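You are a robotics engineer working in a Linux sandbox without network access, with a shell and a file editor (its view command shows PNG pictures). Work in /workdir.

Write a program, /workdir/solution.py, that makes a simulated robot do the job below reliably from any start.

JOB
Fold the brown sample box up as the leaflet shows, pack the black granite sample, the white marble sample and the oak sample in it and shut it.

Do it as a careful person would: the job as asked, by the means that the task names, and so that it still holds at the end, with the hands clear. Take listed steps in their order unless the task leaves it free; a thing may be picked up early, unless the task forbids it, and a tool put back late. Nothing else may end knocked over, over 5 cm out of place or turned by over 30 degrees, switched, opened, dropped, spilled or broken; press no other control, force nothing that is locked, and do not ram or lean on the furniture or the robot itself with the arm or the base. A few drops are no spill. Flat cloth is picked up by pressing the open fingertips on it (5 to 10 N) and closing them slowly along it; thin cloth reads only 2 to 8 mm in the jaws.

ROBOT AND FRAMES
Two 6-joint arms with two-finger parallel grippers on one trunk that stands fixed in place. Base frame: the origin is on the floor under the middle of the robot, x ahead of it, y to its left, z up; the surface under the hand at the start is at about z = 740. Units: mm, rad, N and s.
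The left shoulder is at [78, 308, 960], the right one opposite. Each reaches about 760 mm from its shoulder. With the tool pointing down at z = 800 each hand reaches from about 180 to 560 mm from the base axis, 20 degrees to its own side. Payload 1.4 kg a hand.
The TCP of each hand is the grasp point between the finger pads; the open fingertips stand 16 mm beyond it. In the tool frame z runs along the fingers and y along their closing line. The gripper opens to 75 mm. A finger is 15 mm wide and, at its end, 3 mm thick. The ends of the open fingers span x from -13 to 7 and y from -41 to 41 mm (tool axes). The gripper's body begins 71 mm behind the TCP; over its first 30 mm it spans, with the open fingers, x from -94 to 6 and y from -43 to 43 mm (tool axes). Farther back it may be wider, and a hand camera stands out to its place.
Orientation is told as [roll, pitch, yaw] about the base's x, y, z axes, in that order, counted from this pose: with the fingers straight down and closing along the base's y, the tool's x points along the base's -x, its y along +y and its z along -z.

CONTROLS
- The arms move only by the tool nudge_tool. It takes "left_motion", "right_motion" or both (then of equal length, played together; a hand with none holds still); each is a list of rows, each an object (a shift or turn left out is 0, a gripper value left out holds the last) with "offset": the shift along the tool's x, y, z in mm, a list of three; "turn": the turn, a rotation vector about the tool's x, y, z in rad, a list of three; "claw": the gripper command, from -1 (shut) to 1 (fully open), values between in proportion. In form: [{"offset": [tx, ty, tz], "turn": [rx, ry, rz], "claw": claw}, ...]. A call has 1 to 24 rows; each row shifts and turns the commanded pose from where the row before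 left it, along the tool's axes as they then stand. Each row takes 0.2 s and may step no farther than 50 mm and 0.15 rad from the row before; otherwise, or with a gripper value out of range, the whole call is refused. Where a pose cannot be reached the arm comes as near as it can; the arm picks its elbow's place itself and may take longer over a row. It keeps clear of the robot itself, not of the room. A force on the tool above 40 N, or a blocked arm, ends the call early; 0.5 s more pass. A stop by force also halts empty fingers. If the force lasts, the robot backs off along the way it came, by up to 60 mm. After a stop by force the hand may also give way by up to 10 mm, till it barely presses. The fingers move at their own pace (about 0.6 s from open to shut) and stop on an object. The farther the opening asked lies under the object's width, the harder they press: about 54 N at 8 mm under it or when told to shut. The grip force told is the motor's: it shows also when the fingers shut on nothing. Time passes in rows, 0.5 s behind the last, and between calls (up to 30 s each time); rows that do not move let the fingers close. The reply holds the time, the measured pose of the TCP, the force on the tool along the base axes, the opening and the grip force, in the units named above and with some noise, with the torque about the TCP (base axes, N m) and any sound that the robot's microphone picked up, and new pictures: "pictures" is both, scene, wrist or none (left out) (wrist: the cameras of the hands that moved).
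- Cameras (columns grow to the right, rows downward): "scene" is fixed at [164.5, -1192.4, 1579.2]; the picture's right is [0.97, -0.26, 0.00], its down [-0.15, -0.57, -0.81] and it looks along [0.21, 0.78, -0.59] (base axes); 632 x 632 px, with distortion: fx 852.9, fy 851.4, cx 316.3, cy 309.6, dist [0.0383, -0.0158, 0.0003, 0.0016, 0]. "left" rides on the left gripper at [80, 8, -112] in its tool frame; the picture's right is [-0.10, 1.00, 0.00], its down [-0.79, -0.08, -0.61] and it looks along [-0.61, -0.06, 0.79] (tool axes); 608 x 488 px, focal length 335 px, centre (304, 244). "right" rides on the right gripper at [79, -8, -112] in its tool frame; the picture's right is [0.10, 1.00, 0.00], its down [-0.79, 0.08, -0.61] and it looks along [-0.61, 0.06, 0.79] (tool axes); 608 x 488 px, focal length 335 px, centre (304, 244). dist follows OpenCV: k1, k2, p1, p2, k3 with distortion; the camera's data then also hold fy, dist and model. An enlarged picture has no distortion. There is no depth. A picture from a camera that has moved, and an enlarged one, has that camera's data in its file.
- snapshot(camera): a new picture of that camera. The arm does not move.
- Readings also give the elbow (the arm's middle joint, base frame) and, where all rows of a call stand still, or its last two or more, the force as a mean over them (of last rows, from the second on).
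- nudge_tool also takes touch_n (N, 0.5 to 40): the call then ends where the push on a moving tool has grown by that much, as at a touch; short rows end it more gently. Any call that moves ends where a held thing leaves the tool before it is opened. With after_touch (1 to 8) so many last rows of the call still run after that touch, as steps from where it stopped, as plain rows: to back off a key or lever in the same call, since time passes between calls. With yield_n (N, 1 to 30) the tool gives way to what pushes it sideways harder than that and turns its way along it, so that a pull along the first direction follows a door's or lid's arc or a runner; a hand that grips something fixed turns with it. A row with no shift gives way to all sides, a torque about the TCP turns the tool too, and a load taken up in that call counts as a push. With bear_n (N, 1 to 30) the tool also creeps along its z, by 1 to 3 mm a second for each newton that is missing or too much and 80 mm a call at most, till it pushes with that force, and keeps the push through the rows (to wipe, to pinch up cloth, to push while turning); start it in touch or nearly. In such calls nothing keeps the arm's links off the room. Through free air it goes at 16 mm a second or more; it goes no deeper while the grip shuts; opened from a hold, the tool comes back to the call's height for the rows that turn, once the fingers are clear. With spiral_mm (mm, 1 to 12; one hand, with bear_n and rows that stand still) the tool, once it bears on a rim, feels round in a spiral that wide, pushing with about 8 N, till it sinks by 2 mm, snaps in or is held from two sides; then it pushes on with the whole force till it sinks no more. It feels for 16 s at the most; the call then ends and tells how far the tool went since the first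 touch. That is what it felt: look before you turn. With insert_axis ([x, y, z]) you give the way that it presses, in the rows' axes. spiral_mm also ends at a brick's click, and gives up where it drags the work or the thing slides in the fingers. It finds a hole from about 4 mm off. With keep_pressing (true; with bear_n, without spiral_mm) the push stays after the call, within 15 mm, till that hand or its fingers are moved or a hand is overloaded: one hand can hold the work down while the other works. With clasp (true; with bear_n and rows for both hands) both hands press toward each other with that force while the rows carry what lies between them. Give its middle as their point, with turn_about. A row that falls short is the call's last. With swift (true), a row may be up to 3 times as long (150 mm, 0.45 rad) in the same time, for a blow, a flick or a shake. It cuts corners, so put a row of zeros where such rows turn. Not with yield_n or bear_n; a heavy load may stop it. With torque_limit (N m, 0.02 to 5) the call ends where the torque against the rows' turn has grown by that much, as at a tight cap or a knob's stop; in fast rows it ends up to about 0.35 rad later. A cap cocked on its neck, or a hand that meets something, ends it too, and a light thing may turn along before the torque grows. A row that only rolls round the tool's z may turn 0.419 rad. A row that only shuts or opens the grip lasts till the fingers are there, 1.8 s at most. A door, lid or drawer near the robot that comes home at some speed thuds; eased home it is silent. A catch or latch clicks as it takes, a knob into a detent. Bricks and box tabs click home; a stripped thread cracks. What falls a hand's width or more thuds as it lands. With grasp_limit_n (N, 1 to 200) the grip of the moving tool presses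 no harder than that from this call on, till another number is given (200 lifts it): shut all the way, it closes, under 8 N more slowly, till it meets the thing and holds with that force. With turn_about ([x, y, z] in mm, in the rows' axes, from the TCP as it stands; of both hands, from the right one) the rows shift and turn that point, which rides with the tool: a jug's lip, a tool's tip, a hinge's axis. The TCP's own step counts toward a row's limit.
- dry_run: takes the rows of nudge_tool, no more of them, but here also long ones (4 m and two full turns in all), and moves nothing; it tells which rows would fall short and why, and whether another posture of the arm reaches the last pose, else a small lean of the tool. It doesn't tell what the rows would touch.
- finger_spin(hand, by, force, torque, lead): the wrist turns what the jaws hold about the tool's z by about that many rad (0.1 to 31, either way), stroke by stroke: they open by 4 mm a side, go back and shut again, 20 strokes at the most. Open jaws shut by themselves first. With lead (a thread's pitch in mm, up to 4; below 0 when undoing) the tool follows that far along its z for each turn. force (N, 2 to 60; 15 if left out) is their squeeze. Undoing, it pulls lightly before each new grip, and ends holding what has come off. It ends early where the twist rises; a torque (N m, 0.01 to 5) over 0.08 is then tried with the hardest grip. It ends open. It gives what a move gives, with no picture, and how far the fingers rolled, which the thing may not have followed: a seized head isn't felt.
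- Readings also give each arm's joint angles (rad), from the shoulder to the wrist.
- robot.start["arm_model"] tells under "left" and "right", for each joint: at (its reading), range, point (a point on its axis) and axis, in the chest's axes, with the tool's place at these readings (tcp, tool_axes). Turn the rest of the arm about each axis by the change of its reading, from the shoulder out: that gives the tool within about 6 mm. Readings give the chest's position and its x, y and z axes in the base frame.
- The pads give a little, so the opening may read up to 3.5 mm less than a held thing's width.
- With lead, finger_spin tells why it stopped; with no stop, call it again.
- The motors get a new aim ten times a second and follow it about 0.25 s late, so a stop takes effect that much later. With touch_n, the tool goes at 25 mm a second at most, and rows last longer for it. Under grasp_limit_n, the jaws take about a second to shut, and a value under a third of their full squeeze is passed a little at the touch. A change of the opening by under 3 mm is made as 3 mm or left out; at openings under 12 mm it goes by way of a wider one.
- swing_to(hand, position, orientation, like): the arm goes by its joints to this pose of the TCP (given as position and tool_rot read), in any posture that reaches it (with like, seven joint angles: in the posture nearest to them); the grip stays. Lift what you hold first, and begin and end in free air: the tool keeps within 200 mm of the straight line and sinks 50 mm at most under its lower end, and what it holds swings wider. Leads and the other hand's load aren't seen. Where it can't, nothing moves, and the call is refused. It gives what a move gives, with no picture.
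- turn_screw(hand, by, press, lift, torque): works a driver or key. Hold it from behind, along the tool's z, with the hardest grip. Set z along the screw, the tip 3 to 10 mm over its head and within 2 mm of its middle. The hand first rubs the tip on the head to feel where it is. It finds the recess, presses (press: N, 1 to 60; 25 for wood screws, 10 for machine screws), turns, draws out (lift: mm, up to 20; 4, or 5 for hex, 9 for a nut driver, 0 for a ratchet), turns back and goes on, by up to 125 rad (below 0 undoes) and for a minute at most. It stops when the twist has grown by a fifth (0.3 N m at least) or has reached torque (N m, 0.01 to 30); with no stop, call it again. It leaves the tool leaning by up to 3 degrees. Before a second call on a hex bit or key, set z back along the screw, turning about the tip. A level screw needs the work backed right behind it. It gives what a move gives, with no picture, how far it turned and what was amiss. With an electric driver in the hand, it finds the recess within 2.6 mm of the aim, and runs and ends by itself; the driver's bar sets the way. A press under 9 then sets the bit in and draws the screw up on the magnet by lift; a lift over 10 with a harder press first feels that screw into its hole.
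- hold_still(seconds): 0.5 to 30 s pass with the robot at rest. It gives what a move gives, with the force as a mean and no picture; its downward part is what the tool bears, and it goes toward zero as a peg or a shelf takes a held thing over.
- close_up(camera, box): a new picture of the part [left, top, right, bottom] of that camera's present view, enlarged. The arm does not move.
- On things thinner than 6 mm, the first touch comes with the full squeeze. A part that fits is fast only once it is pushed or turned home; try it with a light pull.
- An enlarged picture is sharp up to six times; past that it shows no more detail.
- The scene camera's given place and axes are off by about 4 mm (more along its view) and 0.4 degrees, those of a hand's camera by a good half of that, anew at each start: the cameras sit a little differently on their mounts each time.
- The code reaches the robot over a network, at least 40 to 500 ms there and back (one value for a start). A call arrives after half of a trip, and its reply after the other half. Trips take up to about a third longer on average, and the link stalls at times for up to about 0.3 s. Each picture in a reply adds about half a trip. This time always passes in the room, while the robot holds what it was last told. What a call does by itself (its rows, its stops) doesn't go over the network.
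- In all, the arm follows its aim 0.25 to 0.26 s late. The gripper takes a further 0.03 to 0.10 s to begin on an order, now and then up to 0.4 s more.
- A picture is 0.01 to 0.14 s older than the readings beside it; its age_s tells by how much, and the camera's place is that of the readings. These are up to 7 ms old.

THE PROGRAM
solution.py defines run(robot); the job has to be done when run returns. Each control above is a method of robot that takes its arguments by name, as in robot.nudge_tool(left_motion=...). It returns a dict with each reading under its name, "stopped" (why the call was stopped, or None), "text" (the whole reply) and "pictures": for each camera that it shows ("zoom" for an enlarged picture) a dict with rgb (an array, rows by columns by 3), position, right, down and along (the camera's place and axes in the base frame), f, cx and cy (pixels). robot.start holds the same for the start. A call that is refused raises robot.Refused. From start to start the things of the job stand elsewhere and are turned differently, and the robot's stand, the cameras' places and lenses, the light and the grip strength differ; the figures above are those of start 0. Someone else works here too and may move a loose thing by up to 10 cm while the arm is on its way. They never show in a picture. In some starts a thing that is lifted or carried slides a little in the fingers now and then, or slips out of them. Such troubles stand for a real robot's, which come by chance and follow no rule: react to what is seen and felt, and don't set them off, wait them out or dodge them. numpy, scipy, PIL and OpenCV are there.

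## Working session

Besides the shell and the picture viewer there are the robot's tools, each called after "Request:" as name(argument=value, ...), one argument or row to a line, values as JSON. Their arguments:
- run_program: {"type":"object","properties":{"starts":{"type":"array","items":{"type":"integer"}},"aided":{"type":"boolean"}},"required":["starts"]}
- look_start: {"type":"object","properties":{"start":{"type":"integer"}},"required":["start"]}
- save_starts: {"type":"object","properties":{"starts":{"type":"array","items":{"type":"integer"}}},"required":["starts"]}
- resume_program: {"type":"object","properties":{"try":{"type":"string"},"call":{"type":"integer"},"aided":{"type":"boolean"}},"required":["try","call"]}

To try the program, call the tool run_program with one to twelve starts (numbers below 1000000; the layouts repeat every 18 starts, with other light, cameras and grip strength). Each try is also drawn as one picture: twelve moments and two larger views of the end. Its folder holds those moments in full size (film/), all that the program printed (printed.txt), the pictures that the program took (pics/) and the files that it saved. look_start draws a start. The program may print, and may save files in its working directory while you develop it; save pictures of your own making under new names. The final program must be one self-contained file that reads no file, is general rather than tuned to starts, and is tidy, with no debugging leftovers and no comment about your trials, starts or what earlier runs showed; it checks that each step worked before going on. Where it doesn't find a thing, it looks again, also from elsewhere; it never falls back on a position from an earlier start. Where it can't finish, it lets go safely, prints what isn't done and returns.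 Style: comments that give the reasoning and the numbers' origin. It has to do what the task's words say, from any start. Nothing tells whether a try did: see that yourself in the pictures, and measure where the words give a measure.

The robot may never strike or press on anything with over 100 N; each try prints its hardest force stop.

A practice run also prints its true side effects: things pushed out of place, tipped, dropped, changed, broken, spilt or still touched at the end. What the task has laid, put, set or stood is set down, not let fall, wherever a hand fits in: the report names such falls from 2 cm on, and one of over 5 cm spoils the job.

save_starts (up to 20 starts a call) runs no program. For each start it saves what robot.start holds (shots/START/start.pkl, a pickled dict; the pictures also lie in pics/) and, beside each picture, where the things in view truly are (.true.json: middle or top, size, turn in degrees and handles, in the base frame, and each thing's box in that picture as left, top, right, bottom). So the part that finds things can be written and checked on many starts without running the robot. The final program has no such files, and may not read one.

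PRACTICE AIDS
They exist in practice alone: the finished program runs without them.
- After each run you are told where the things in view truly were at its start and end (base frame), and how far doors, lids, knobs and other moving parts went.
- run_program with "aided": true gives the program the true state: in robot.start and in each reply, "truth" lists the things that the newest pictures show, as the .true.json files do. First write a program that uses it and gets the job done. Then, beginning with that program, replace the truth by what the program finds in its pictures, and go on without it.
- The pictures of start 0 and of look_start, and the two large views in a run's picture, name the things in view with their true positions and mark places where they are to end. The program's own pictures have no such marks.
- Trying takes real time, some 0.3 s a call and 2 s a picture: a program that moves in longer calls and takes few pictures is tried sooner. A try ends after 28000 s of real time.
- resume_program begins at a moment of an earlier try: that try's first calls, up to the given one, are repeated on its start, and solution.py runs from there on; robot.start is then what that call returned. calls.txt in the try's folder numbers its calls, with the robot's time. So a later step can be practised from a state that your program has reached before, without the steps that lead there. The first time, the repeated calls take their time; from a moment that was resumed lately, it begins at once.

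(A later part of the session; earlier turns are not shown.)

```bash
cd /workdir && cat src/k_stance.py src/l_site.py src/w_flow.py src/n_pack.py
```

```text
# ---------------------------------------------------------------- choosing how to stand
def finger_edges(sides):
    """Points along the four edges of the fingers from the tips up (measured in close-ups): sides (1, -1) is the shut pair."""
    d = np.arange(0, 50.0, 0.5)
    thick = np.interp(d, [0, 26, 65], [3, 6.3, 20])
    return np.vstack([np.c_[x + 0 * d, s * thick, -d] for x in (6.5, -6.2 - 0.87 * d) for s in sides])


def lowest(R):
    """How far the middle of the fingertips stands over their lowest corner."""
    return 6.4 * np.abs(R[..., 2, 0]) + 3 * np.abs(R[..., 2, 1])


def against(box, name, u, v, R, sides=(1, -1)):
    """Where the shut fingertips are when they lie behind (u, v) of a panel and touch its outer face or its edge."""
    panel = PANELS[name]
    o, Rp = box.frames[name]
    P = finger_edges(sides) @ R.T @ Rp + [u, v, 0]
    behind = (P[:, 0] <= panel.length) & (P[:, 1] >= panel.lo[1]) & (P[:, 1] <= panel.hi[1])
    return box.on(name, u, v, -CARD / 2 - P[behind, 2].max())


def strain(rig, h, q, room, width, blocks=(), near=(), others=()):
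    """Cost of arm postures: joints near their limits, and little room to the plate, the table and the panels."""
    floor = block([0, 0, TABLE - 50], [2000, 2000, 50])
    gap = np.minimum(rig.gap(h, q, width, others, blocks), rig.gap(h, q, width, (), [floor, *near], fingers=False))
    return 400 * np.maximum(0, 0.2 - room) + 2000 * np.maximum(0, 0.03 - room) + 2 * np.maximum(0, 15 - gap) + 20 * np.maximum(0, 3 - gap)


def stance(rig, path, pushes, spots, blocks, near, hands=HANDS, width=0.0, hold_width=60.0, tools=None):
    """Choose the hand that works along path, its orientation, and where and how the other hand holds the card down.

    blocks are kept clear of the working fingers too, near only of the rest of that hand.
    """
    rng, best = rig.rng, None
    for h in hands:
        arm, mate = rig.arms[h], rig.arms[other(h)]
        if tools is None:
            way, tilt = rng.uniform(0, 2 * math.pi, 500), rng.uniform(0, 30, 500)
            R = rots(np.c_[np.cos(way), np.sin(way), 0 * way], tilt) @ rots(EZ, rng.uniform(0, 360, 500)) @ DOWN
            # The slanted edge of the fingers overhangs by 41 degrees, so it must not be what pushes.
            cost = 0.7 * tilt + 150 * np.maximum(0, -(R[:, :, 0] @ A(pushes).T).min(1) - 0.25)
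        else:
            R, cost = tools
        q, room = arm.ik(A(path), R[:, None] if R.ndim == 3 else R)
        keep = np.argsort(cost + 400 * np.maximum(0, 0.2 - room.min(1)))[:60]
        R, q, cost = R[keep], q[keep], cost[keep] + strain(rig, h, q[keep], room[keep], width, blocks, near).max(1)
        p, bonus = spots(rng, 1500)
        tilt = rng.uniform(-35, 35, len(p))
        Rh = rots(EZ, rng.uniform(0, 360, len(p))) @ rots(EY, tilt) @ DOWN
        p = p + lowest(Rh)[:, None] * EZ
        qh, room = mate.ik(p, Rh)
        hold = 0.4 * np.abs(tilt) + bonus
        keep = np.argsort(np.maximum(0, 0.15 - room), kind="stable")[:300]
        p, Rh, qh = p[keep], Rh[keep], qh[keep]
        extra = strain(rig, mate.name, qh, room[keep], hold_width, [*blocks, *near])
        hold, keep = hold[keep] + extra, np.argsort(np.maximum(extra, 15), kind="stable")[:150]
        for i in np.argsort(cost)[:14]:
            gap = rig.gap(mate.name, qh[keep], hold_width, [(qk, width) for qk in q[i]], fixed=False)
            total = cost[i] + hold[keep] + 0.5 * np.maximum(0, 40 - gap) + 20 * np.maximum(0, 10 - gap)
            k = keep[total.argmin()]
            if best is None or total.min() < best[0]:
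                best = total.min(), h, R[i], (p[k], Rh[k])
    return best


def patch(box, name, u0, u1, v0, v1):
    """Places on a flat panel for the holding hand; the nearer its middle the better."""
    def spots(rng, n):
        t = rng.uniform(-1, 1, (n, 2))
        o, R = box.frames[name]
        uv = A([u0 + u1, v0 + v1]) / 2 + t * [u1 - u0, v1 - v0] / 2
        return o + uv @ R[:, :2].T + CARD / 2 * EZ, 4 * dot(t, t)
    return spots


def leaning(e, lean, tilt, flip):
    """Jaws closing along e; the tool's top leans toward e by lean, and about e by tilt."""
    return rv(cross(EZ, e) * math.radians(lean)) @ rv(e * math.radians(tilt)) @ np.c_[cross(e * flip, -EZ), e * flip, -EZ]


def choose(rig, options, poses, cost, width, blocks=(), near=(), hands=HANDS):
    """The hand and the option whose poses strain the arm least."""
    table = [poses(*option) for option in options]
    p, R = A([[p for p, R in row] for row in table]), A([[R for p, R in row] for row in table])
    own, best = A([cost(*option) for option in options]), None
    for h in hands:
        q, room = rig.arms[h].ik(p, R)
        total = own + strain(rig, h, q, room, width, blocks, near).max(1)
        if best is None or total.min() < best[0]:
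            best = total.min(), h, options[total.argmin()], q[total.argmin()]
    return best


# ---------------------------------------------------------------- where to work
def footprint(box):
    return np.vstack([np.linspace(box.on(name, *a), box.on(name, *b), 2 + int(np.linalg.norm(b - a) / 30))[1:]
                      for name, panel in PANELS.items() for a, b in zip(panel.outline, np.roll(panel.outline, 1, 0))])


def job(hands, table, own, feet):
    """What a job costs for a stack of poses of the box. table: for each way to do it, the tool's poses in the box's frame."""
    def cost(rig, poses):
        p = placed(poses, A([[p for p, R in row] for row in table]))
        R = np.einsum("bij,okjl->bokil", rots(EZ, poses[:, 2]), A([[R for p, R in row] for row in table]))
        best = np.full(len(poses), 500.0)
        for h in hands:
            q, room = rig.arms[h].ik(p, R)
            rough = own + 400 * np.maximum(0, 0.2 - room).max(-1)
            fair = np.nonzero(rough < np.minimum(70, rough.min(1, keepdims=True) + 15))
            np.minimum.at(best, fair[0], own[fair[1]] + strain(rig, h, q[fair], room[fair], 70).max(-1))
        return best + 3 * np.maximum(0, 15 - look_up(rig.firm, placed(poses, feet)).min(1))
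    return cost


def stroke_job(name):
    o, Rp = Box([0, 0, 0]).frames[name]
    e = Rp[:, 0]
    options = [(v, tilt, flip) for v in (-15, 15) for tilt in (-10, 0, 10) for flip in (1, -1)]
    table = [[(o + v * Rp[:, 1] - 20 * e + flip * R[:, 1] * w / 2 + 2 * EZ, R)
              for R, w in ((leaning(e, 4, tilt, flip), 75), (leaning(e, -42, tilt, flip), 50))] for v, tilt, flip in options]
    return job(HANDS, table, A([0.9 * abs(tilt) for v, tilt, flip in options]), A([o - 35 * e, o - 10 * e]))


def pack_job():
    options = [(tilt * flip, flip) for tilt in (0, -20) for flip in (1, -1)]
    table = [[(A([*place, TABLE + z]), leaning(EY, 0, *o)) for place, z in zip(PLACES, (10, 80, 80))] for o in options]
    return job(["left"], table, A([0.5 * abs(tilt) for tilt, flip in options]), A([[0, 0, TABLE]]))


def both_hands(x, y, turn, skew=0):
    """A job for two hands: the ranges of the box's pose in which stance() finds room for both arms."""
    def cost(rig, poses):
        lo, hi = A([x, y, turn]).T
        skewed = poses - skew * np.outer((poses - [350, 0, 0]) @ [0.25, -0.1, 0], EZ)
        feet = placed(poses, pose_grid((-65, 65), (-80, 80), [TABLE]))
        return np.abs(skewed - np.clip(skewed, lo, hi)) @ [1, 0.4, 3] + 3 * np.maximum(0, 10 - look_up(rig.firm, feet).min(1))
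    return cost


EARS_JOB = both_hands((350, 425), (-100, 50), (-12, 5))
ROLL_JOB = both_hands((325, 430), (-80, 75), (-2, 9), skew=1)
LID_JOB = both_hands((310, 430), (-150, 75), (0, 14))


def site(rig, box, job, later, turn):
    """The pose of the box, not far from its present one, from which a job (and if cheaply, the later ones) is best done."""
    d = pose_grid(range(-180, 181, 20), range(-360, 361, 30), np.arange(-90, 91, 7.5) if turn else [0])
    effort = np.linalg.norm(d * [1, 1, 3], axis=1)
    cost, poses = 0.03 * effort + 8 * (effort > 0), box.pose + d
    edge = footprint(Box([0, 0, 0], box.angles))
    now = look_up(rig.clear, placed(box.pose[None], edge)).min()
    for t in (1, 0.75, 0.5, 0.25):
        way = placed(box.pose + t * (poses - box.pose), edge)
        cost = cost + 3 * np.maximum(0, 50 - look_up(rig.firm, way.mean(1)))
        cost = cost + 2 * np.maximum(0, (20 if t == 1 else min(now, 8)) - look_up(rig.clear, way).min(1)) * (poses != box.pose).any(1)
        poses, cost = poses[cost < cost.min() + 60], cost[cost < cost.min() + 60]
    for weight, limit, each in [(1, 500, job)] + [(0.3, 30, each) for each in later]:
        cost = cost + weight * np.minimum(each(rig, poses), limit)
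        keep = np.argsort(cost)[:600]
        poses, cost = poses[keep], cost[keep]
    return poses[0]


# ---------------------------------------------------------------- the job
def survey(rig):
    high = {h: high_views(rig, h) for h in HANDS[::-1]}
    for h, views in high.items():
        rig.arms[h].cast = colour_cast(views)
        for view in views:
            view.place()
    overview = high["left"] + high["right"]
    box, views = find_blank(overview), list(overview)
    if box is None:
        raise Failed("the blank isn't to be seen")
    for h in HANDS:
        views += close_views(rig, h, box, high[h])
    for rough in (True, False):
        box, fitting = calibrate(rig, views, box, rough)
    rig.box, rig.blocks = box, find_leaflet(views)
    map_table(rig, views, box)
    seek_samples(rig, overview, SAMPLES)


def open_steps(rig):
    """What is still to do, in the leaflet's order: (what, where it can be done, the move and its arguments)."""
    a, steps = rig.box.angles, []
    if not rig.clicked:
        for side in SIDES:
            ears_in = any(a[ear] > 30 for ear in EARS if PANELS[ear].parent == side)
            if not ears_in and a[side] < 78:
                steps.append((side, stroke_job(side), stroke, side, 160, 12))
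        steps += [(ear, EARS_JOB, fold_ear, ear) for ear in EARS if a[ear] < 76]
        if a["top"] + a["inner"] < 10:
            steps.append(("top", stroke_job("top"), stroke, "top", 90, 1))
        steps.append(("front wall", ROLL_JOB, roll_front))
    if a["back"] < 20:
        steps += [(wing, stroke_job(wing), stroke, wing, 158, 8) for wing in WINGS if a[wing] < 82]
        if a["flap"] < 24:
            steps.append(("flap", stroke_job("flap"), stroke, "flap", 90, 1))
        steps.append(("back wall", lambda *at: LID_JOB(*at) + pack_job()(*at), raise_lid))
    steps += [(kind + " sample", pack_job(), pack, kind) for kind in SAMPLES if not rig.packed.get(kind)]
    if a["back"] + a["lid"] < 170:
        steps.append(("lid", LID_JOB, shut_lid))
    return steps


def do_step(rig, steps):
    what, where, move, *arguments = steps[0]
    box = rig.box
    if where(rig, box.pose[None])[0] > 10 and rig.tries["to " + what] < 2 and box.angles["back"] < 20:
        goal = site(rig, box, where, list(dict.fromkeys(step[1] for step in steps))[1:4], max(box.angles.values()) > 65)
        if (goal != box.pose).any():
            rig.tries["to " + what] += 1
            return carry(rig, goal)
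    rig.tries[what] += 1
    move(rig, *arguments)


def let_go(rig):
    for h, arm in rig.arms.items():
        if arm.tip()[2] < TABLE + 70:
            rig.play({h: [(arm.ik(*arm.true())[0], claw_of(min(75, arm.width + 20)), None)]}, grasp_limit_n=200)
            withdraw(rig, h)


def work(rig):
    while steps := open_steps(rig):
        if rig.tries[steps[0][0]] >= (8 if steps[0][2] is stroke else 2):
            raise Failed(steps[0][0])
        try:
            do_step(rig, steps)
        except Moved:
            pass
        except Failed:
            let_go(rig)
            name = steps[0][0]
            look(rig, rig.box, {name: (0, 120)} if name in NAMES else {}, HANDS, 48)


def finish(rig):
    for h in HANDS:
        park(rig, h, rig.box.blocks())


# ---------------------------------------------------------------- packing
PLACES = [(38, 24), (-38, 24), (0, -41)]


def seek_samples(rig, views, kinds):
    for kind in kinds:
        known = [pose for name, pose in rig.samples.items() if pose is not None]
        places = around(np.mean(known, axis=0), 280) if known else GRID[(rig.clear < 0) & (rig.firm > 0)][::2, :2]
        rig.samples[kind] = find_sample(views, kind, places)


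def pack(rig, kind):
    box, place = rig.box, PLACES[SAMPLES.index(kind)]
    sample = rig.samples[kind]

    def poses(across, tilt, flip, end):
        R = leaning(Rz(sample[2] + 90 * across) @ EY, 0, tilt, flip)
        R1 = Rz(box.pose[2] + 180 * end - sample[2]) @ R
        p = A([*sample[:2], TABLE + BOARD + 5 + lowest(R)])
        return [(p, R), (p + 70 * EZ, R), (box.at(*place, 80), R1), (box.at(*place, CARD + 5 + lowest(R)), R1)]
    options = [(across, tilt * flip, flip, end) for across in (0, 1) for tilt in range(-40, 11, 10) for flip in (1, -1) for end in (0, 1)]
    cost, h, option, q = choose(rig, options, poses, lambda across, tilt, flip, end: 25 * across + 0.5 * abs(tilt), 60, near=box.blocks())
    arm = rig.arms[h]
    clear_of(rig, h, q, box.blocks())
    reach(rig, {h: (*poses(*option)[1], 1)}, box.blocks())
    seen = rig.samples[kind] = find_sample([View(rig, h)], kind, around(sample, 112))
    if seen is None:
        raise Moved
    seen[2] -= 180 * round((seen[2] - sample[2]) / 180)
    if np.linalg.norm(seen - sample) > 20:
        raise Moved
    sample = seen
    take, high, over, put = poses(*option)
    rig.go(h, take[0] + 24 * EZ, take[1], step=15)
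    arm.learn()
    rig.go(h, *take)
    rig.play({h: [(arm.aim, -1, None)]}, rest=3, grasp_limit_n=200)
    width = arm.width
    rig.play({h: rig.line(h, [high], step=20)}, rest=0)
    rig.travel(h, q[2], blocks=box.blocks())
    arm.learn()
    rig.play({h: rig.line(h, [(put[0] - 3 * EZ, put[1])], step=12)})
    rig.packed[kind] = arm.width > 40
    rig.play({h: [(arm.aim, claw_of(width + 10), None)]})
    withdraw(rig, h)
```

```bash
cd /workdir && cat src/m_moves.py
```

```text
# ---------------------------------------------------------------- small moves
def withdraw(rig, h, height=75):
    """Straight up, till the fingertips are over the walls; at the end of the arm's reach the tool tips outward."""
    arm = rig.arms[h]
    p, R = arm.true(arm.aim)
    if p[2] < TABLE + height - 5:
        rig.play({h: rig.line(h, [(p + 4 * EZ, R)], step=4) + rig.line(h, [above(arm, p, R, TABLE + height - p[2])], step=15)}, rest=0)


def above(arm, p, R, lift):
    Rs = rots(unit(cross(p - arm.base, EZ)), np.arange(0, 40, 2.0)) @ R
    room = arm.ik(p + lift * EZ, Rs)[1]
    return p + lift * EZ, Rs[np.argmax(room >= min(0.04, room.max()))]


def reach(rig, goals, blocks):
    """Bring the hands, one after the other, to goals {hand: (tip, R, claw)}."""
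    for h, (p, R, claw) in goals.items():
        arm = rig.arms[h]
        q = arm.ik(*above(arm, p, R, 0))[0]
        move_to(rig, h, q, claw, blocks, stay=h != next(iter(goals)))
        if np.linalg.norm(rig.error(h)) > 6:
            rig.anchor(h)
            rig.play({h: [(q, claw, None)]})


def touch(rig, h, p, R):
    """Set the fingertips down on what lies at p. A push given before they are down would swing the soft wrist aside."""
    arm = rig.arms[h]
    rig.play({h: rig.line(h, [(p + 10 * EZ, R), (p + 7 * EZ, R)], step=15)})
    arm.learn()
    rig.play({h: [(arm.ik(p + k * EZ, R)[0], arm.claw, None) for k in (5, 2.5, 0, -2, -4)]})
    return arm.true()


def hold_down(rig, h, p, R, force=16):
    arm = rig.arms[h]
    p, R = touch(rig, h, p, R)
    rig.play({h: [(arm.ik(p - 1.2 * f * EZ, R)[0], arm.claw, -f * force * EZ) for f in (0.3, 0.7, 1)]}, rest=0)


def clear_of(rig, h, q, blocks):
    if rig.gap(h, q, 75, fixed=False).min() < 25:
        park(rig, other(h), blocks)


def drag(rig, goal):
    """Slide the flat blank along with the fingertips on it."""
    box, way = rig.box, np.r_[goal[:2] - rig.box.pose[:2], 0]

    def pose(t, x, turn, tilt):
        R = Rz(turn) @ Ry(tilt) @ DOWN
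        return box.at(x, -40, CARD + lowest(R)) + t * way, R
    options = pose_grid((-30, 0, 30), range(0, 360, 30), (-20, 0, 20))
    cost, h, option, q = choose(rig, options, lambda *o: [pose(0, *o), pose(1, *o)], lambda x, turn, tilt: 0.2 * abs(x) + 0.5 * abs(tilt), 60)
    arm = rig.arms[h]
    p, R = pose(0, *option)
    clear_of(rig, h, q, box.blocks())
    reach(rig, {h: (p + 70 * EZ, R, claw_of(60))}, box.blocks())
    glance(rig, h)
    hold_down(rig, h, p, R, 7)
    p, R = arm.true(arm.aim)
    rig.play({h: rig.line(h, [(p + way - 2 * EZ, R)], step=10, push=7 * (0.3 * unit(way) - EZ))})
    rig.play({h: [(arm.ik(*arm.true())[0], arm.claw, -7 * EZ)]})
    withdraw(rig, h)
    look(rig, Box(goal, box.angles), {}, [h], 48)


def carry(rig, goal):
    """Take the box by a wall that stands and slide it to the goal."""
    box = rig.box
    walls = [name for name in (*SIDES, "front") if box.angles[name] > 65]
    if not walls:
        return drag(rig, goal)

    def pose(t, wall, v, tilt, flip):
        b = Box(box.pose + t * (goal - box.pose), box.angles)
        return b.on(wall, 20, v, 3.5 * (wall == "front")), leaning(unit(b.frames[wall][1][:, 2] * [1, 1, 0]), box.angles[wall] - 90, tilt, flip)
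    options = [(wall, v, tilt * flip, flip) for wall in walls for v in (-30, 30) for tilt in (-20, 0) for flip in (1, -1)]
    cost, h, option, q = choose(rig, options, lambda *o: [pose(t, *o) for t in (0, 0.5, 1)], lambda wall, v, tilt, flip: 0.3 * abs(tilt), 45,
                                near=box.blocks())
    arm = rig.arms[h]
    p, R = pose(0, *option)
    clear_of(rig, h, q, box.blocks())
    reach(rig, {h: (p + 55 * EZ, R, claw_of(40))}, box.blocks())
    box = glance(rig, h)
    rig.play({h: rig.line(h, [pose(0, *option)], step=15)}, rest=0)
    rig.play({h: [(arm.aim, -1, None)]}, rest=8, grasp_limit_n=10)
    n = math.ceil(np.linalg.norm((goal - box.pose) * [1, 1, 4]) / 16)
    rig.play({h: [(arm.ik(*pose(t, *option))[0], -1, None) for t in np.linspace(0, 1, n + 1)[1:]]})
    rig.play({h: [(arm.aim, claw_of(40), None)]}, grasp_limit_n=200)
    withdraw(rig, h)
    wall = option[0]
    look(rig, Box(goal, box.angles), {} if rig.clicked else {wall: (box.angles[wall] - 15, box.angles[wall] + 9)}, [h])


# ---------------------------------------------------------------- folding
def stroke(rig, name, top, dwell):
    box, panel = rig.box, PANELS[name]
    L = panel.length + (name == "top") * PANELS["inner"].length
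    rest = max(0, box.angles[name] + (name == "top") * box.angles["inner"])
    flat = rest < 9
    edge = L * cosd(rest) + 1.5 * sind(rest)
    inside = min(68 - edge, 16 if flat else 35)
    wide = min(inside + edge + (7 if flat else 14), 75)
    lean0 = 2.7 if flat else 2

    def crease():
        o, Rp = box.folded(dict.fromkeys(lineage(name), 0)).frames[name]
        return o, Rp[:, 0], Rp[:, 1]

    def pose(v, lean, tilt, flip):
        R = leaning(e, lean, tilt, flip)
        return o + v * along - inside * e + flip * R[:, 1] * wide / 2 + (1.5 + 6.4 * abs(R[2, 0])) * EZ, R
    o, e, along = crease()
    cost, h, (v, tilt, flip, end), q = choose(
        rig, pose_grid((-15, 0, 15), range(-25, 26, 5), (1, -1), (-44, -39, -34)),
        lambda v, tilt, flip, end: [pose(v, lean, tilt, flip) for lean in (lean0, end)],
        lambda v, tilt, flip, end: 0.1 * abs(v) + 0.9 * abs(tilt) + 2 * (44 + end), wide, box.blocks([name, *lineage(name)]))
    arm = rig.arms[h]

    def row(lean, width, claw, press, share=1.0, pull=0.0, deep=0.0):
        R = rv(cross(EZ, e) * math.radians(lean)) @ R0
        half = flip * R[:, 1] * width / 2
        return arm.ik(heel + half - deep * EZ, R)[0], claw_of(claw), np.r_[-press * EZ - pull * e, cross(half, share * press * EZ)]
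    p, R = pose(v, lean0, tilt, flip)
    clear_of(rig, h, q, box.blocks())
    reach(rig, {h: (p + 72 * EZ, R, claw_of(wide))}, box.blocks())
    box = glance(rig, h)
    o, e, along = crease()
    p, R0 = touch(rig, h, *pose(v, lean0, tilt, flip))
    heel = p - flip * R0[:, 1] * arm.width / 2
    if flat:
        rig.play({h: [row(0, arm.width, 0 if t == 1 else wide, 20 * t, 0.5, deep=1.2 * t) for t in (0.3, 0.7, 1)]}, rest=8, grasp_limit_n=13)
    else:
        rig.play({h: [row(0, w, 0, 15 * t, deep=1.2 * t) for w, t in zip(np.linspace(wide, inside + edge, 4), (0.3, 0.7, 1, 1))]}, rest=6, grasp_limit_n=7)
    p, R0 = arm.true()
    heel, w = p - flip * R0[:, 1] * arm.width / 2, arm.width
    d, turn = max(0, w - edge) if rest < 50 else (o - heel) @ e, end - lean0
    slope = math.degrees(math.atan2(L * sind(rest), w))

    def width_at(lean):
        return (d * cosd(slope - lean) + math.sqrt(max(0, L * L - (d * sind(slope - lean)) ** 2))) * cosd(slope) + w - d - edge
    last = max(5, d * cosd(end) + L * cosd(top + end) + 2 if top + end <= 90 else (d * sind(top) + 3) / sind(top + end))
    if rest >= 50:
        rig.play({h: [row(lean, x, last, 17, 1, 1) for lean, x in zip(np.linspace(0, turn, 9), np.linspace(w, last, 9))]})
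    elif w > edge - 6:
        rig.play({h: [row(lean, width_at(lean), last, 20 if flat else 17, 1, 0 if flat else 3.5) for lean in np.linspace(0, turn, 10)]},
                 rest=3)
    else:
        turn = 0
    if turn and last + 7 < arm.width < L - 8 and not flat:
        rig.play({h: [row(turn, x, last, f) for x, f in zip(np.linspace(arm.width, last, 5), (3, 7, 11, 15, 15))]}, grasp_limit_n=15)
    if turn and arm.width < L - 8 and not flat:
        rig.call("hold_still", seconds=dwell)
    rig.play({h: [row(turn, x, x, 10) for x in np.linspace(arm.width, wide, 4)[1:]] + [row(lean, wide, wide, 4) for lean in np.linspace(turn, 0, 4)[1:]]},
             rest=0, grasp_limit_n=200)
    withdraw(rig, h)
    if name == "top":
        look(rig, box.folded({"top": 8, "inner": 8}), {"top": (0, 33), "inner": (0, 33)}, [h])
    else:
        look(rig, box.folded({name: min(85, 2 * rest + 15)}), {name: (0, min(111, 3 * rest + 60))}, [h])


def fold_ear(rig, name):
    box, panel, top = rig.box, PANELS[name], 158
    side, start = panel.parent, box.angles[name]
    v = -6 * np.sign(box.frames[name][1][2, 1])

    def sweep(first, last, n):
        return [box.folded({name: a}) for a in np.linspace(first, last, n)]

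    def out(b):
        return panel.length - np.interp(b.angles[name], [0, 60], [7, 17])
    few = sweep(start, top, 5)
    cost, h, R, (ph, Rh) = stance(rig, [box.on(name, out(box), v, -25) + 45 * EZ] + [b.on(name, out(b), v, -8) for b in few],
                                  [b.frames[name][1][:, 2] for b in few],
                                  patch(box, "front", -20, 80, -50, 50) if "back" in name else patch(box, "lid", 0, 120, -60, 60),
                                  box.blocks([name, side]), box.blocks() + few[-1].blocks())
    arm = rig.arms[h]

    def behind():
        return against(box, name, out(box), v, R) - 12 * unit(box.frames[name][1][:, 2] * [1, 1, 0])
    reach(rig, {other(h): (ph + 70 * EZ, Rh, claw_of(60)), h: (behind() + 50 * EZ, R, -1)}, box.blocks())
    box = glance(rig, h)
    hold_down(rig, other(h), ph, Rh, 10)
    rig.play({h: rig.line(h, [(behind(), R)], step=15) + [(arm.ik(against(b, name, out(b), v, R), R)[0], -1, 0.6 * b.frames[name][1][:, 2])
                                                          for b in sweep(start, top, math.ceil((top - start) / 11) + 1)]}, rest=12)
    rig.play({h: [(arm.ik(against(b, name, out(b), v, R), R)[0], -1, None) for b in sweep(top, 65, 5)]}, rest=0)
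    withdraw(rig, h)
    if all(box.angles[ear] > 60 for ear in EARS if PANELS[ear].parent == side and ear != name):
        v = 0.7 * (box.frames[name][0] - box.frames[side][0]) @ box.frames[side][1][:, 1]
        away, home = (against(box.folded({side: a}), side, 36, v, R) for a in (50, 96))
        rig.play({h: rig.line(h, [(away + 45 * EZ, R), (away, R)], step=20)
                  + [(arm.ik(away + t * (home - away), R)[0], -1, None) for t in (.3, .6, .8, 1, 1, 1, .7, .4)]}, rest=0)
        withdraw(rig, h)
    withdraw(rig, other(h))
    look(rig, box.folded({name: 85}), {side: (63, 90), name: (0, 120)}, HANDS)


# y and z of the leading fingertip, opening, outward lean, push along y and z
ROLL_PATH = A([(188, 5, 0, 38, 0, 0), (170, 7, 0, 38, -1, 0), (164, 25, 0, 38, -.5, 1), (154, 45, 0, 38, -.7, 1),
               (136, 65, 40, 30, -1, .7), (111, 79, 60, 20, -1, 0), (84, 83, 60, 10, -1, 0), (62, 78, 60, 0, -1, -.5),
               (50, 65, 55, 0, 0, -1.5), (47, 49, 50, 0, 0, -2), (50, 36, 46, 0, 1, -2.5), (58, 26, 36, 0, 2, -2)], float)
PALM = A([-88, 0, -87.0])


def roll_front(rig):
    box = rig.box

    def pose(y, z, width, lean, tilt, flip):
        Y = box.R[:, 1]
        R = leaning(Y, lean, tilt, flip)
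        return box.at(0, y, z) + flip * R[:, 1] * width / 2 + 48 * cross(Y * flip, -EZ), R
    options = [(tilt, flip) for tilt in range(-20, 21, 5) for flip in (1, -1)]
    table = [[pose(*k[:4], *o) for k in ROLL_PATH[::2]] + [pose(72, 20, 12, 0, 28 * o[1], o[1])] for o in options]
    ps, Rs = A([[p for p, R in row] for row in table]), A([[R for p, R in row] for row in table])
    cost, h, R, (ph, Rh) = stance(rig, ps, None, patch(box, "base", -110, -20, -20, 20),
                                  [], box.blocks(["inner"]), width=55, tools=(Rs, A([0.5 * abs(t) for t, f in options])))
    tilt, flip = option = options[np.abs(Rs - R).sum((1, 2, 3)).argmin()]
    arm = rig.arms[h]
    first, R = pose(*ROLL_PATH[0, :4], *option)
    reach(rig, {other(h): (ph + 70 * EZ, Rh, claw_of(60)), h: (first + 65 * EZ, R, -1)}, box.blocks())
    box = glance(rig, h)
    Y = box.R[:, 1]
    hold_down(rig, other(h), ph, Rh)
    first, R = pose(*ROLL_PATH[0, :4], *option)
    rig.play({h: rig.line(h, [(first + 25 * EZ + 8 * Y, R), (first + 2 * EZ + 4 * Y, R)], step=15)})
    arm.learn()

    def height():
        return arm.tip()[2] - TABLE
    path = np.vstack([np.linspace(a, b, 4)[1:] for a, b in zip(ROLL_PATH[:-1], ROLL_PATH[1:])])
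    rig.play({h: [(arm.ik(*pose(*k[:4], *option))[0], claw_of(k[2]), box.R @ [0, *k[4:]]) for k in path]}, rest=0)
    for f in (8, 11, 14, 16):
        z = height() - 6
        if z < 24:
            break
        y = np.interp(z, [25, 45], [58, 48])
        rig.play({h: [(arm.ik(*pose(y, z, 40, 0, *option))[0], claw_of(40), f * (-EZ + max(0, 45 - z) / 60 * Y))]}, rest=3)
    rig.play({h: [(arm.ik(*pose(68, z, 16, 0, t, flip))[0], claw_of(16), None)
                  for z, t in [*np.linspace((height(), tilt), (24, 28 * flip), 6), (19, 28 * flip), (15, 28 * flip)]]})
    p, R = pose(73, height(), 10, 0, 28 * flip, flip)

    def press(f, width, rest):
        F = -f * (EZ + 0.1 * Y)
        push = np.r_[F, cross(R @ PALM, F)] if f else None
        rig.play({h: [(arm.ik(p + (F / 12 if f else 2 * EZ) * k, R)[0], claw_of(width), push) for k in (0.9, 1)]}, rest=rest)
    pinch = 9.0
    for attempt in range(7):
        press(0, pinch, 8)
        if arm.grip > 25:
            pinch += 0.3
        press(14, pinch, 3)
        press(25, pinch, 8)
        if rig.clicked:
            break
        press(25, 20, 20)
        press(0, 20, 2)
    rig.play({h: [(arm.aim, claw_of(34), arm.push)] * 3 + [(arm.aim, claw_of(34), None)]})
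    withdraw(rig, h)
    withdraw(rig, other(h))
    if rig.clicked:
        look(rig, box.folded(LATCHED), {}, HANDS)
    else:
        look(rig, box, {"front": (0, 90), "top": (0, 90), "inner": (0, 120)}, HANDS)


def behind_lid(b, lean, tilt, flip, back=22):
    """Shut fingers on the lid's outer face, or hooked under its edge while it overhangs more than they lean."""
    Y = b.R[:, 1]
    R = leaning(-Y, np.interp(b.angles["back"] + b.angles["lid"], [50, 110], [38, lean]), tilt, flip)
    corner = b.on("lid", PANELS["lid"].length, 0, -CARD / 2)
    hooked = corner + min(22, (corner[2] - TABLE - 6) / -R[2, 2]) * R[:, 2] + 6 * unit(-Y + (Y @ R[:, 2]) * R[:, 2])
    flat = b.on("lid", PANELS["lid"].length - back, 0, -CARD / 2 - 2)
    return (flat if back > 22 or (hooked - flat) @ b.frames["lid"][1][:, 2] > 0 else hooked), R


def raise_lid(rig):
    box = rig.box
    Y = box.R[:, 1]
    turns = ((0, 62), (0, 95), (25, 70), (55, 50))

    def grip(back, flap, tilt, flip):
        return box.folded({"back": back, "lid": 0, "flap": flap}).on("flap", 14), leaning(Y, back + flap - 90, tilt, flip)

    def lift(back, tilt, flip):
        return behind_lid(box.folded({"back": back, "lid": np.interp(back, [10, 90], [0, 20])}), 20, -tilt, -flip)
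    options = [(tilt, flip) for tilt in (-20, -10, 0, 10, 20) for flip in (1, -1)]
    table = [[grip(*turn, *o) for turn in turns] + [lift(8, *o), lift(90, *o)] for o in options]
    ps, Rs = A([[p for p, R in row] for row in table]), A([[R for p, R in row] for row in table])
    cost, h, R, (ph, Rh) = stance(rig, ps, None, patch(box, "base", 0, 40, -30, 30), [], box.blocks(["flap"]), width=40,
                                  tools=(Rs, A([0.5 * abs(t) for t, f in options])))
    option = options[np.abs(Rs - R).sum((1, 2, 3)).argmin()]
    arm = rig.arms[h]
    p, R = grip(*turns[0], *option)
    reach(rig, {other(h): (ph + 70 * EZ, Rh, claw_of(60)), h: (p - 22 * Y + 60 * EZ, R, claw_of(50))}, box.blocks())
    box = glance(rig, h)
    hold_down(rig, other(h), ph, Rh, 10)
    p, R = grip(*turns[0], *option)
    rig.play({h: rig.line(h, [(p - 22 * Y + 4 * EZ, R)], step=15)}, rest=0)
    rig.play({h: rig.line(h, [(p, R)], step=3, claw=-1)}, rest=4, grasp_limit_n=10)
    rig.play({h: rig.line(h, [grip(*turns[1], *option)], step=15)}, rest=8)
    rig.play({h: rig.line(h, [grip(*turn, *option) for turn in turns[2:]], step=15)}, rest=8)
    rig.play({h: rig.line(h, [grip(20, 50, *option)], step=25)}, rest=0)
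    rig.play({h: [(arm.aim, claw_of(45), None)]}, grasp_limit_n=200)
    p, R = arm.true(arm.aim)
    p1, R1 = lift(8, *option)
    rig.play({h: rig.line(h, [(p - 40 * R[:, 2], R)], step=20)}, rest=0)
    rig.play({h: rig.line(h, [(p1 - 70 * Y + 50 * EZ, R1), (p1 - 40 * Y, R1)], step=25, claw=-1)
              + [(arm.ik(*lift(back, *option))[0], -1, None) for back in np.linspace(8, 90, 14)]}, rest=15)
    rig.play({h: [(arm.ik(*lift(back, *option))[0], -1, None) for back in (84, 71, 58, 46, 33)]}, rest=0)
    p, R = arm.true(arm.aim)
    rig.go(h, p - 45 * Y + 10 * EZ, R, step=25, rest=0)
    withdraw(rig, other(h))
    look(rig, box.folded({"back": 40, "lid": 4, "flap": 50}), {"back": (0, 60), "lid": (0, 27), "flap": (24, 75)}, [other(h)])


def shut_lid(rig):
    box = rig.box
    Y, lid = box.R[:, 1], max(box.angles["lid"], 15)
    turns = [*np.linspace((box.angles["back"] - 8, box.angles["lid"]), (92, lid), 8), *np.linspace((92, lid), (90, 67), 12)[1:]]

    def on_lid(back, lid, *option):
        return behind_lid(box.folded({"back": back, "lid": lid}), 20, *option)

    def front(y, z, tilt, flip):
        R = leaning(Y, 17, tilt, flip)
        return box.at(0, y + 3, z + lowest(R)), R
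    options = [(tilt, flip) for tilt in (-20, -10, 0, 10, 20) for flip in (1, -1)]
    cost, h, option, q = choose(rig, options, lambda *o: [on_lid(*turn, *o) for turn in turns[::6]] + [on_lid(90, 67, *o, 105)],
                                lambda tilt, flip: 0.3 * abs(tilt), 0, hands=["right"])
    cost, g, tuck, q = choose(rig, options, lambda *o: [front(125, 100, *o), front(65, 50, *o)], lambda tilt, flip: 0.3 * abs(tilt), 0, hands=["left"])
    arm, mate = rig.arms[h], rig.arms[g]
    p, R = on_lid(*turns[0], *option)
    reach(rig, {g: (*front(130, 90, *tuck), -1), h: (p - 40 * Y + 20 * EZ, R, -1)}, box.blocks())
    box = glance(rig, g)
    rig.play({h: rig.line(h, [(p, R)], step=15) + [(arm.ik(*on_lid(*turn, *option))[0], -1, None) for turn in turns]}, rest=0)
    rig.play({h: rig.line(h, [on_lid(90, 67, *option, 105)], step=10), g: rig.line(g, [front(105, 78, *tuck)], step=10)})
    mate.learn()
    hold = [(arm.ik(*arm.true())[0], -1, Y - 2 * EZ)]
    rig.play({g: [(mate.ik(*front(y, np.interp(y, [66, 92], [62, 78]), *tuck))[0], -1, -Y * np.interp(y, [84, 92], [2, 0]))
                  for y in np.linspace(102, 66, 12)], h: hold})
    f = 2.0
    for attempt in range(4):
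        lack = rig.error(g) @ Y
        if lack < 2:
            break
        f += min(0.15 * lack, 1.5)
        rig.play({g: [(mate.aim, -1, -f * Y)]}, rest=2)
    rig.play({g: [(mate.ik(*front(66, z, *tuck))[0], -1, -f * Y) for z in np.linspace(62, 50, 6)],
              h: [(arm.ik(*on_lid(90, 67 + 15 * t, *option, 105))[0], -1, (1 + t) * Y - (2 + 7 * t) * EZ) for t in np.linspace(0, 1, 9)]}, rest=2)
    rig.play({g: [(mate.ik(*front(y, z, *tuck))[0], -1, -t * f * Y) for y, z, t in ((70, 54, 0.6), (76, 58, 0.2), (88, 62, 0))]}, rest=3)
    rig.go(g, *front(130, 90, *tuck), step=20)
    p, R = on_lid(90, 90, *option)
    rig.play({h: rig.line(h, [(arm.tip() + 15 * EZ, R), (p + 30 * EZ, R), (p - 2 * EZ, R)], step=12)}, rest=0)
    rig.play({h: [(arm.aim, -1, Y - 3 * EZ)]}, rest=20)
    withdraw(rig, h, 150)
    look(rig, box.folded({"back": 88, "lid": 90, "flap": 90}), {"lid": (30, 96), "back": (30, 93), "flap": (0, 105)}, HANDS)
```

```bash
cd /workdir && cat src/x_dev.py dev/lib.py dev/lg.py dev/ed.py mk.sh dev/e.py
```

```text
# ---------------------------------------------------------------- dev helpers
import pickle, time, traceback, glob, os
np.set_printoptions(precision=1, suppress=True, linewidth=200)
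TRUE_NAME = {n: n.replace("far", "left").replace("near", "right") for n in PANELS}
TRUE_NAME.update({"front": "front wall", "top": "wall top", "inner": "inner wall", "back": "back wall", "flap": "lid flap", "far wing": "left lid wing", "near wing": "right lid wing"})
ABBR = {n: "".join(w[0] for w in n.split()) if " " in n else n for n in PANELS}
class Dev: calls = 0; truth = {}; t = 0; delta = np.zeros(3); assist = False; looks = 0; stop = None; shown = {}; fresh = set(); rig = None; watch = ()
def log(*a):
    with open("log.txt", "a") as f: print(*a, file=f)
def true_pose():
    b = Dev.truth.get("brown sample box")
    return None if b is None else A([*b["centre"][:2], b["yaw"] % 360 - 180])
def true_angles(fresh=True): return {n: Dev.truth[t]["now"] for n, t in TRUE_NAME.items() if t in (Dev.fresh if fresh else Dev.truth)}
def brief(d, lim=1.5): return " ".join("%s%.0f" % (ABBR[k], v) for k, v in d.items() if abs(v) > lim)
def take_truth(r):
    if r.get("truth"):
        T = {t["name"].replace("brown sample box ", ""): t for t in r["truth"]}
        Dev.truth.update(T); Dev.fresh = set(T)
_call = Rig.call
def call(self, name, **kw):
    Dev.calls += 1
    r = _call(self, name, **kw)
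    take_truth(r); Dev.t = r.get("t", Dev.t)
    if name == "dry_run":
        if "short" in r["text"]: log("   ! dry", r["text"][:150])
    elif name not in ("snapshot", "close_up"):
        s = "     %d t%.0f %s" % (Dev.calls, Dev.t, "" if name == "nudge_tool" else name[:5])
        for h, arm in self.arms.items():
            if self.box is not None and (h + "_motion" in kw or name == "hold_still" and arm.push is not None):
                p, R = arm.true(); b = self.box
                s += " %s(%.0f,%.0f,%.1f) e(%.0f,%.0f,%.0f) w%.1f g%.0f F%.0f" % (h[0], *(p - b.o) @ b.R, *self.error(h) @ b.R, arm.width, arm.grip, arm.force[2])
        now = true_angles()
        s += " " + brief({k: v for k, v in now.items() if abs(v - Dev.shown.get(k, 0)) > 1}, -1)
        Dev.shown.update({k: v for k, v in now.items() if abs(v - Dev.shown.get(k, 0)) > 1})
        if self.box is not None and "brown sample box" in Dev.fresh:
            d = true_pose() + Dev.delta - self.box.pose
            if np.abs(d).max() > 3 or Dev.truth["brown sample box"]["tilt"]: s += " box(%.0f,%.0f,%.0f)^%d" % (*(d @ self.box.R)[:2], d[2], Dev.truth["brown sample box"]["tilt"])
        extra = [l[:110] for l in r["text"].split("\n") if not l.startswith(("t:", "left_", "right_", "chest", "left joints", "right joints", "stops so far"))]
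        log(s, *["SLIP" if "left the tool" in l else "! " + l for l in extra])
    return r
Rig.call = call
def dump(views):
    return [dict(h=v.arm.name, png=cv2.imencode('.png', v.rgb)[1], f=v.f, centre=v.centre, q=v.q, width=v.width, mate_q=v.mate_q, mate_width=v.mate_width) for v in views]
VIEWS = []
_vinit = View.__init__
def vinit(self, rig, h): _vinit(self, rig, h); VIEWS.append(self); self.truth = true_angles(), true_pose() if "brown sample box" in Dev.fresh else None
View.__init__ = vinit
def keep(kind, rig, views, **kw):
    Dev.looks += 1
    ang = {k: v for view in views for k, v in view.truth[0].items()}
    pose = ([v.truth[1] + Dev.delta for v in views if v.truth[1] is not None] or [None])[-1]
    pickle.dump(dict(kind=kind, views=dump(views), cal={h: (a.cal, a.cast) for h, a in rig.arms.items()}, angles=ang, pose=pose, things=Dev.truth, **kw), open("v%04d_%s.pkl" % (Dev.calls, kind), "wb"))
    return ang, pose
def wrap(name):
    def deco(f):
        old = globals()[name]
        globals()[name] = lambda *a, **k: f(old, *a, **k)
    return deco
@wrap("look")
def _(old, rig, expected, loose, hands=(), *a, **k):
    n, t = len(VIEWS), time.process_time()
    box = old(rig, expected, loose, hands, *a, **k)
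    views = VIEWS[n:]; del VIEWS[n:]
    ang, pose = keep("look", rig, views, expected=(expected.pose, expected.angles), loose=loose, got=(box.pose, box.angles))
    err = {k: box.angles[k] - v for k, v in ang.items()}
    log("  look", Dev.calls, "".join(v.arm.name[0] for v in views), [round(outline_share(v, box), 2).item() for v in views], box.pose, brief({k: box.angles[k] for k in loose}, -1),
        "| err", None if pose is None else box.pose - pose, brief(err, 2.5), "cpu%.1f" % (time.process_time() - t))
    if Dev.assist:
        bad = pose is not None and np.abs((box.pose - pose) * [1, 1, 3]).max() > 8
        rig.box = Box(pose if bad else box.pose, box.angles | {k: v for k, v in ang.items() if abs(err[k]) > 3})
    return rig.box
@wrap("glance")
def _(old, rig, h):
    n, before = len(VIEWS), rig.box
    try: return old(rig, h)
    finally:
        view = VIEWS[n]; del VIEWS[n:]
        keep("glance", rig, [view], expected=(before.pose, before.angles))
        log("    glance", h[0], rig.box.pose - before.pose, round(outline_share(view, rig.box), 2))
@wrap("find_sample")
def _(old, views, kind, *a, **k):
    pose = old(views, kind, *a, **k)
    t = [t for n, t in Dev.truth.items() if n.startswith(kind)]
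    if len(views) < 4: keep("sample", Dev.rig, views, sample=kind, args=a, kw=k)
    log("  sample", kind, pose, t and (t[0]["centre"], t[0]["yaw"] % 180))
    return pose
@wrap("calibrate")
def _(old, rig, views, box, rough):
    box, fitting = old(rig, views, box, rough)
    if true_pose() is not None: Dev.delta = box.pose - true_pose()
    log("  cal", len(views), "".join(v.arm.name[0] for v in fitting), box.pose, Dev.delta)
    return box, fitting
@wrap("stance")
def _(old, *a, **k):
    r = old(*a, **k); log("    stance", r[1], round(r[0])); return r
@wrap("choose")
def _(old, *a, **k):
    r = old(*a, **k); log("    choose", r[1], round(r[0]), r[2]); return r
@wrap("site")
def _(old, rig, box, job, later, *a):
    r = old(rig, box, job, later, *a); log("  site", box.pose, r, [round(j(rig, p[None])[0]) for p in (box.pose, r) for j in [job]], [round(j(rig, r[None])[0]) for j in later]); return r
class Stop(BaseException): pass
@wrap("do_step")
def _(old, rig, steps):
    VIEWS.clear()
    d = {k: v for k, v in rig.__dict__.items() if k not in ("robot", "arms", "box")}
    pickle.dump((d, (rig.box.pose, rig.box.angles), {h: a.__dict__ for h, a in rig.arms.items()}, (Dev.calls, Dev.delta, Dev.truth)), open("c%04d.pkl" % Dev.calls, "wb"))
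    log("STEP", steps[0][0], "call", Dev.calls, "t%.0f" % Dev.t)
    if Dev.stop and Dev.stop(steps[0][0]): raise Stop
    try: return old(rig, steps)
    except (Failed, Moved) as e: log("  FAILED", repr(e), [f.name for f in traceback.extract_tb(e.__traceback__) if f.name[0] not in "_<"]); raise
def load(robot, path):
    d, box, arms, (Dev.calls, Dev.delta, Dev.truth) = pickle.load(open(path, "rb"))
    rig = Rig.__new__(Rig); rig.__dict__.update(d); rig.arms = {}
    for h, a in arms.items():
        rig.arms[h] = Arm.__new__(Arm); rig.arms[h].__dict__.update(a)
    rig.robot, rig.box = robot, Box(*box)
    return rig
def dev_run(robot, checkpoints=()):
    t = time.time(); take_truth(robot.start)
    try:
        if robot.start.get("t", 1) > 0:
            path = min(("/workdir/runs/%s/c%04d.pkl" % c for c in checkpoints), key=lambda p: mismatch(robot, p))
            Dev.rig = rig = load(robot, path)
        else:
            Dev.rig = rig = Rig(robot)
            try: survey(rig)
            finally: keep("survey", rig, VIEWS)
        work(rig)
        finish(rig)
        log("DONE"); print("DONE")
    except Stop: print("stopped")
    except Exception as e:
        log(traceback.format_exc()); print("ERROR", repr(e))
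    log("END real %.0f sim %.0f cpu %.0f" % (time.time() - t, Dev.t, time.process_time()))
def mismatch(robot, path):
    arms = pickle.load(open(path, "rb"))[2]
    for h, pic in robot.start.get("pictures", {}).items():
        if h in arms:
            a = Arm.__new__(Arm); a.__dict__.update(arms[h]); p, R = a.fk(a.q)
            return np.linalg.norm(p + R @ a.cam_p - pic["position"])
    return sum(np.abs(A(robot.start[h + "_joint angles"])[JOINTS] - arms[h]["q"]).sum() for h in HANDS)
import glob,os,sys
os.makedirs('/tmp/smoke',exist_ok=True); os.chdir('/tmp/smoke')
_src=''.join(open(f).read() for f in sorted(glob.glob('/workdir/src/[a-%s]_*.py'%globals().get('UPTO','w'))))
open('/tmp/smoke/all.py','w').write(_src)
exec(compile(_src,'/tmp/smoke/all.py','exec'))
import json,time,pickle
np.set_printoptions(precision=1, suppress=True, linewidth=200)
ABBR = {n: "".join(w[0] for w in n.split()) if " " in n else n for n in PANELS}
def brief(d, lim=1.5): return " ".join("%s%.0f" % (ABBR[k], v) for k, v in d.items() if abs(v) > lim)
class FakeRobot:
    class Refused(Exception): pass
    def __init__(s,n): s.start=pickle.load(open(f'/workdir/shots/{n%36}/start.pkl','rb'))
def make_views(rig,raw):
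    out=[]
    for d in raw:
        v=View.__new__(View); v.__dict__.update(d); v.rgb=cv2.imdecode(d['png'],1); v.arm,v.mate=rig.arms[d['h']],rig.arms[other(d['h'])]; v.place(); out.append(v)
    return out
def start_truth(n): return {t['name']:t for m in (n%18,n%18+18) for f in glob.glob(f'/workdir/shots/{m}/pics/*.true.json') for t in json.load(open(f))['things']}
def overlay(v,box):
    im=v.rgb.copy(); im[v.open==0]=im[v.open==0]//2+A([0,0,60],np.uint8)
    e=Edges(v,box); s=e.support()
    for uv,k,ok,b in zip(e.uv,s,e.seen,e.backed):
        if (ok or k<0) and np.abs(uv).max()<2000: cv2.circle(im,((uv-.5)*8).astype(int),12,((0,0,255) if b else (0,255,0)) if k>0 else (255,0,0),-1,cv2.LINE_AA,3)
    return im
def sheet(ims,cols=4,w=400,name='/workdir/dev/a.png'):
    ims=[cv2.resize(i,(w,w*ims[0].shape[0]//ims[0].shape[1]),interpolation=cv2.INTER_AREA) for i in ims]
    while len(ims)%cols: ims.append(ims[0]*0)
    cv2.imwrite(name,np.vstack([np.hstack(ims[i:i+cols]) for i in range(0,len(ims),cols)])[...,::-1])
def surveys():
    for f in sorted(glob.glob('/workdir/runs/06[57]*/views.pkl')):
        n=int(f.split('start')[1].split('/')[0]); raw,pose=pickle.load(open(f,'rb')); cal,p=pickle.load(open(f.replace('views','cal'),'rb'))
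        rig=Rig(FakeRobot(n))
        for h in HANDS: rig.arms[h].cal,rig.arms[h].cast=cal[h]
        yield n,rig,make_views(rig,raw),Box(p)
def ckpt(path):
    d, box, arms, dev = pickle.load(open(path, "rb"))
    rig = Rig.__new__(Rig); rig.__dict__.update(d); rig.arms = {}
    for h, a in arms.items():
        rig.arms[h] = Arm.__new__(Arm); rig.arms[h].__dict__.update(a)
    rig.box = Box(*box); rig.robot=FakeRobot(0)
    return rig
def kept(path):
    d=pickle.load(open(path,'rb')); c=sorted(glob.glob(os.path.dirname(path)+'/c*.pkl'))
    rig=ckpt(c[0]) if c else Rig(FakeRobot(int(path.split('start')[1].split('/')[0])))
    for h in HANDS: rig.arms[h].cal,rig.arms[h].cast=d['cal'][h]
    return rig,make_views(rig,d['views']),d
def runs(pat): return sorted(glob.glob('/workdir/runs/'+pat))
import sys,re,glob
# usage: lg.py runglob stepregex [lines-regex] [max]
def blocks(f):
    out=[]
    for l in open(f):
        if l.startswith('STEP') or not out: out.append([])
        out[-1].append(l.rstrip())
    return out
if __name__=='__main__':
    n=0
    for f in sorted(glob.glob('/workdir/runs/%s/log.txt'%sys.argv[1])):
        for b in blocks(f):
            if re.search(sys.argv[2],b[0]):
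                print('##',f.split('/')[-2],b[0][5:])
                for l in b[1:]:
                    if len(sys.argv)<4 or re.search(sys.argv[3],l): print(re.sub(r'\s+',' ',re.sub(r' t\d+ ',' ',l)).strip()[:190])
def sub(f,a,b,n=1):
    f='/workdir/src/'+[g for g in __import__('os').listdir('/workdir/src') if g.startswith(f+'_')][0]
    s=open(f).read(); assert a in s,(f,a[:60]); open(f,'w').write(s.replace(a,b,n))
def cut(f,a,b,new):
    """replace from a up to (not incl.) b; b None = end of the def/class starting at a"""
    import re
    f='/workdir/src/'+[g for g in __import__('os').listdir('/workdir/src') if g.startswith(f+'_')][0]
    s=open(f).read(); i=s.index(a)
    if b is None:
        m=re.search(r'\n\n\n',s[i:]); j=i+m.start()+1 if m else len(s)
    else: j=s.index(b,i)
    open(f,'w').write(s[:i]+new+s[j:])
#!/bin/bash
cd /workdir; cat src/[a-w]_*.py src/x_dev.py ${1:-dev/e.py} > solution.py; python3 -c "import ast;ast.parse(open('solution.py').read())"
def run(robot):
    Dev.assist = True
    dev_run(robot)
```

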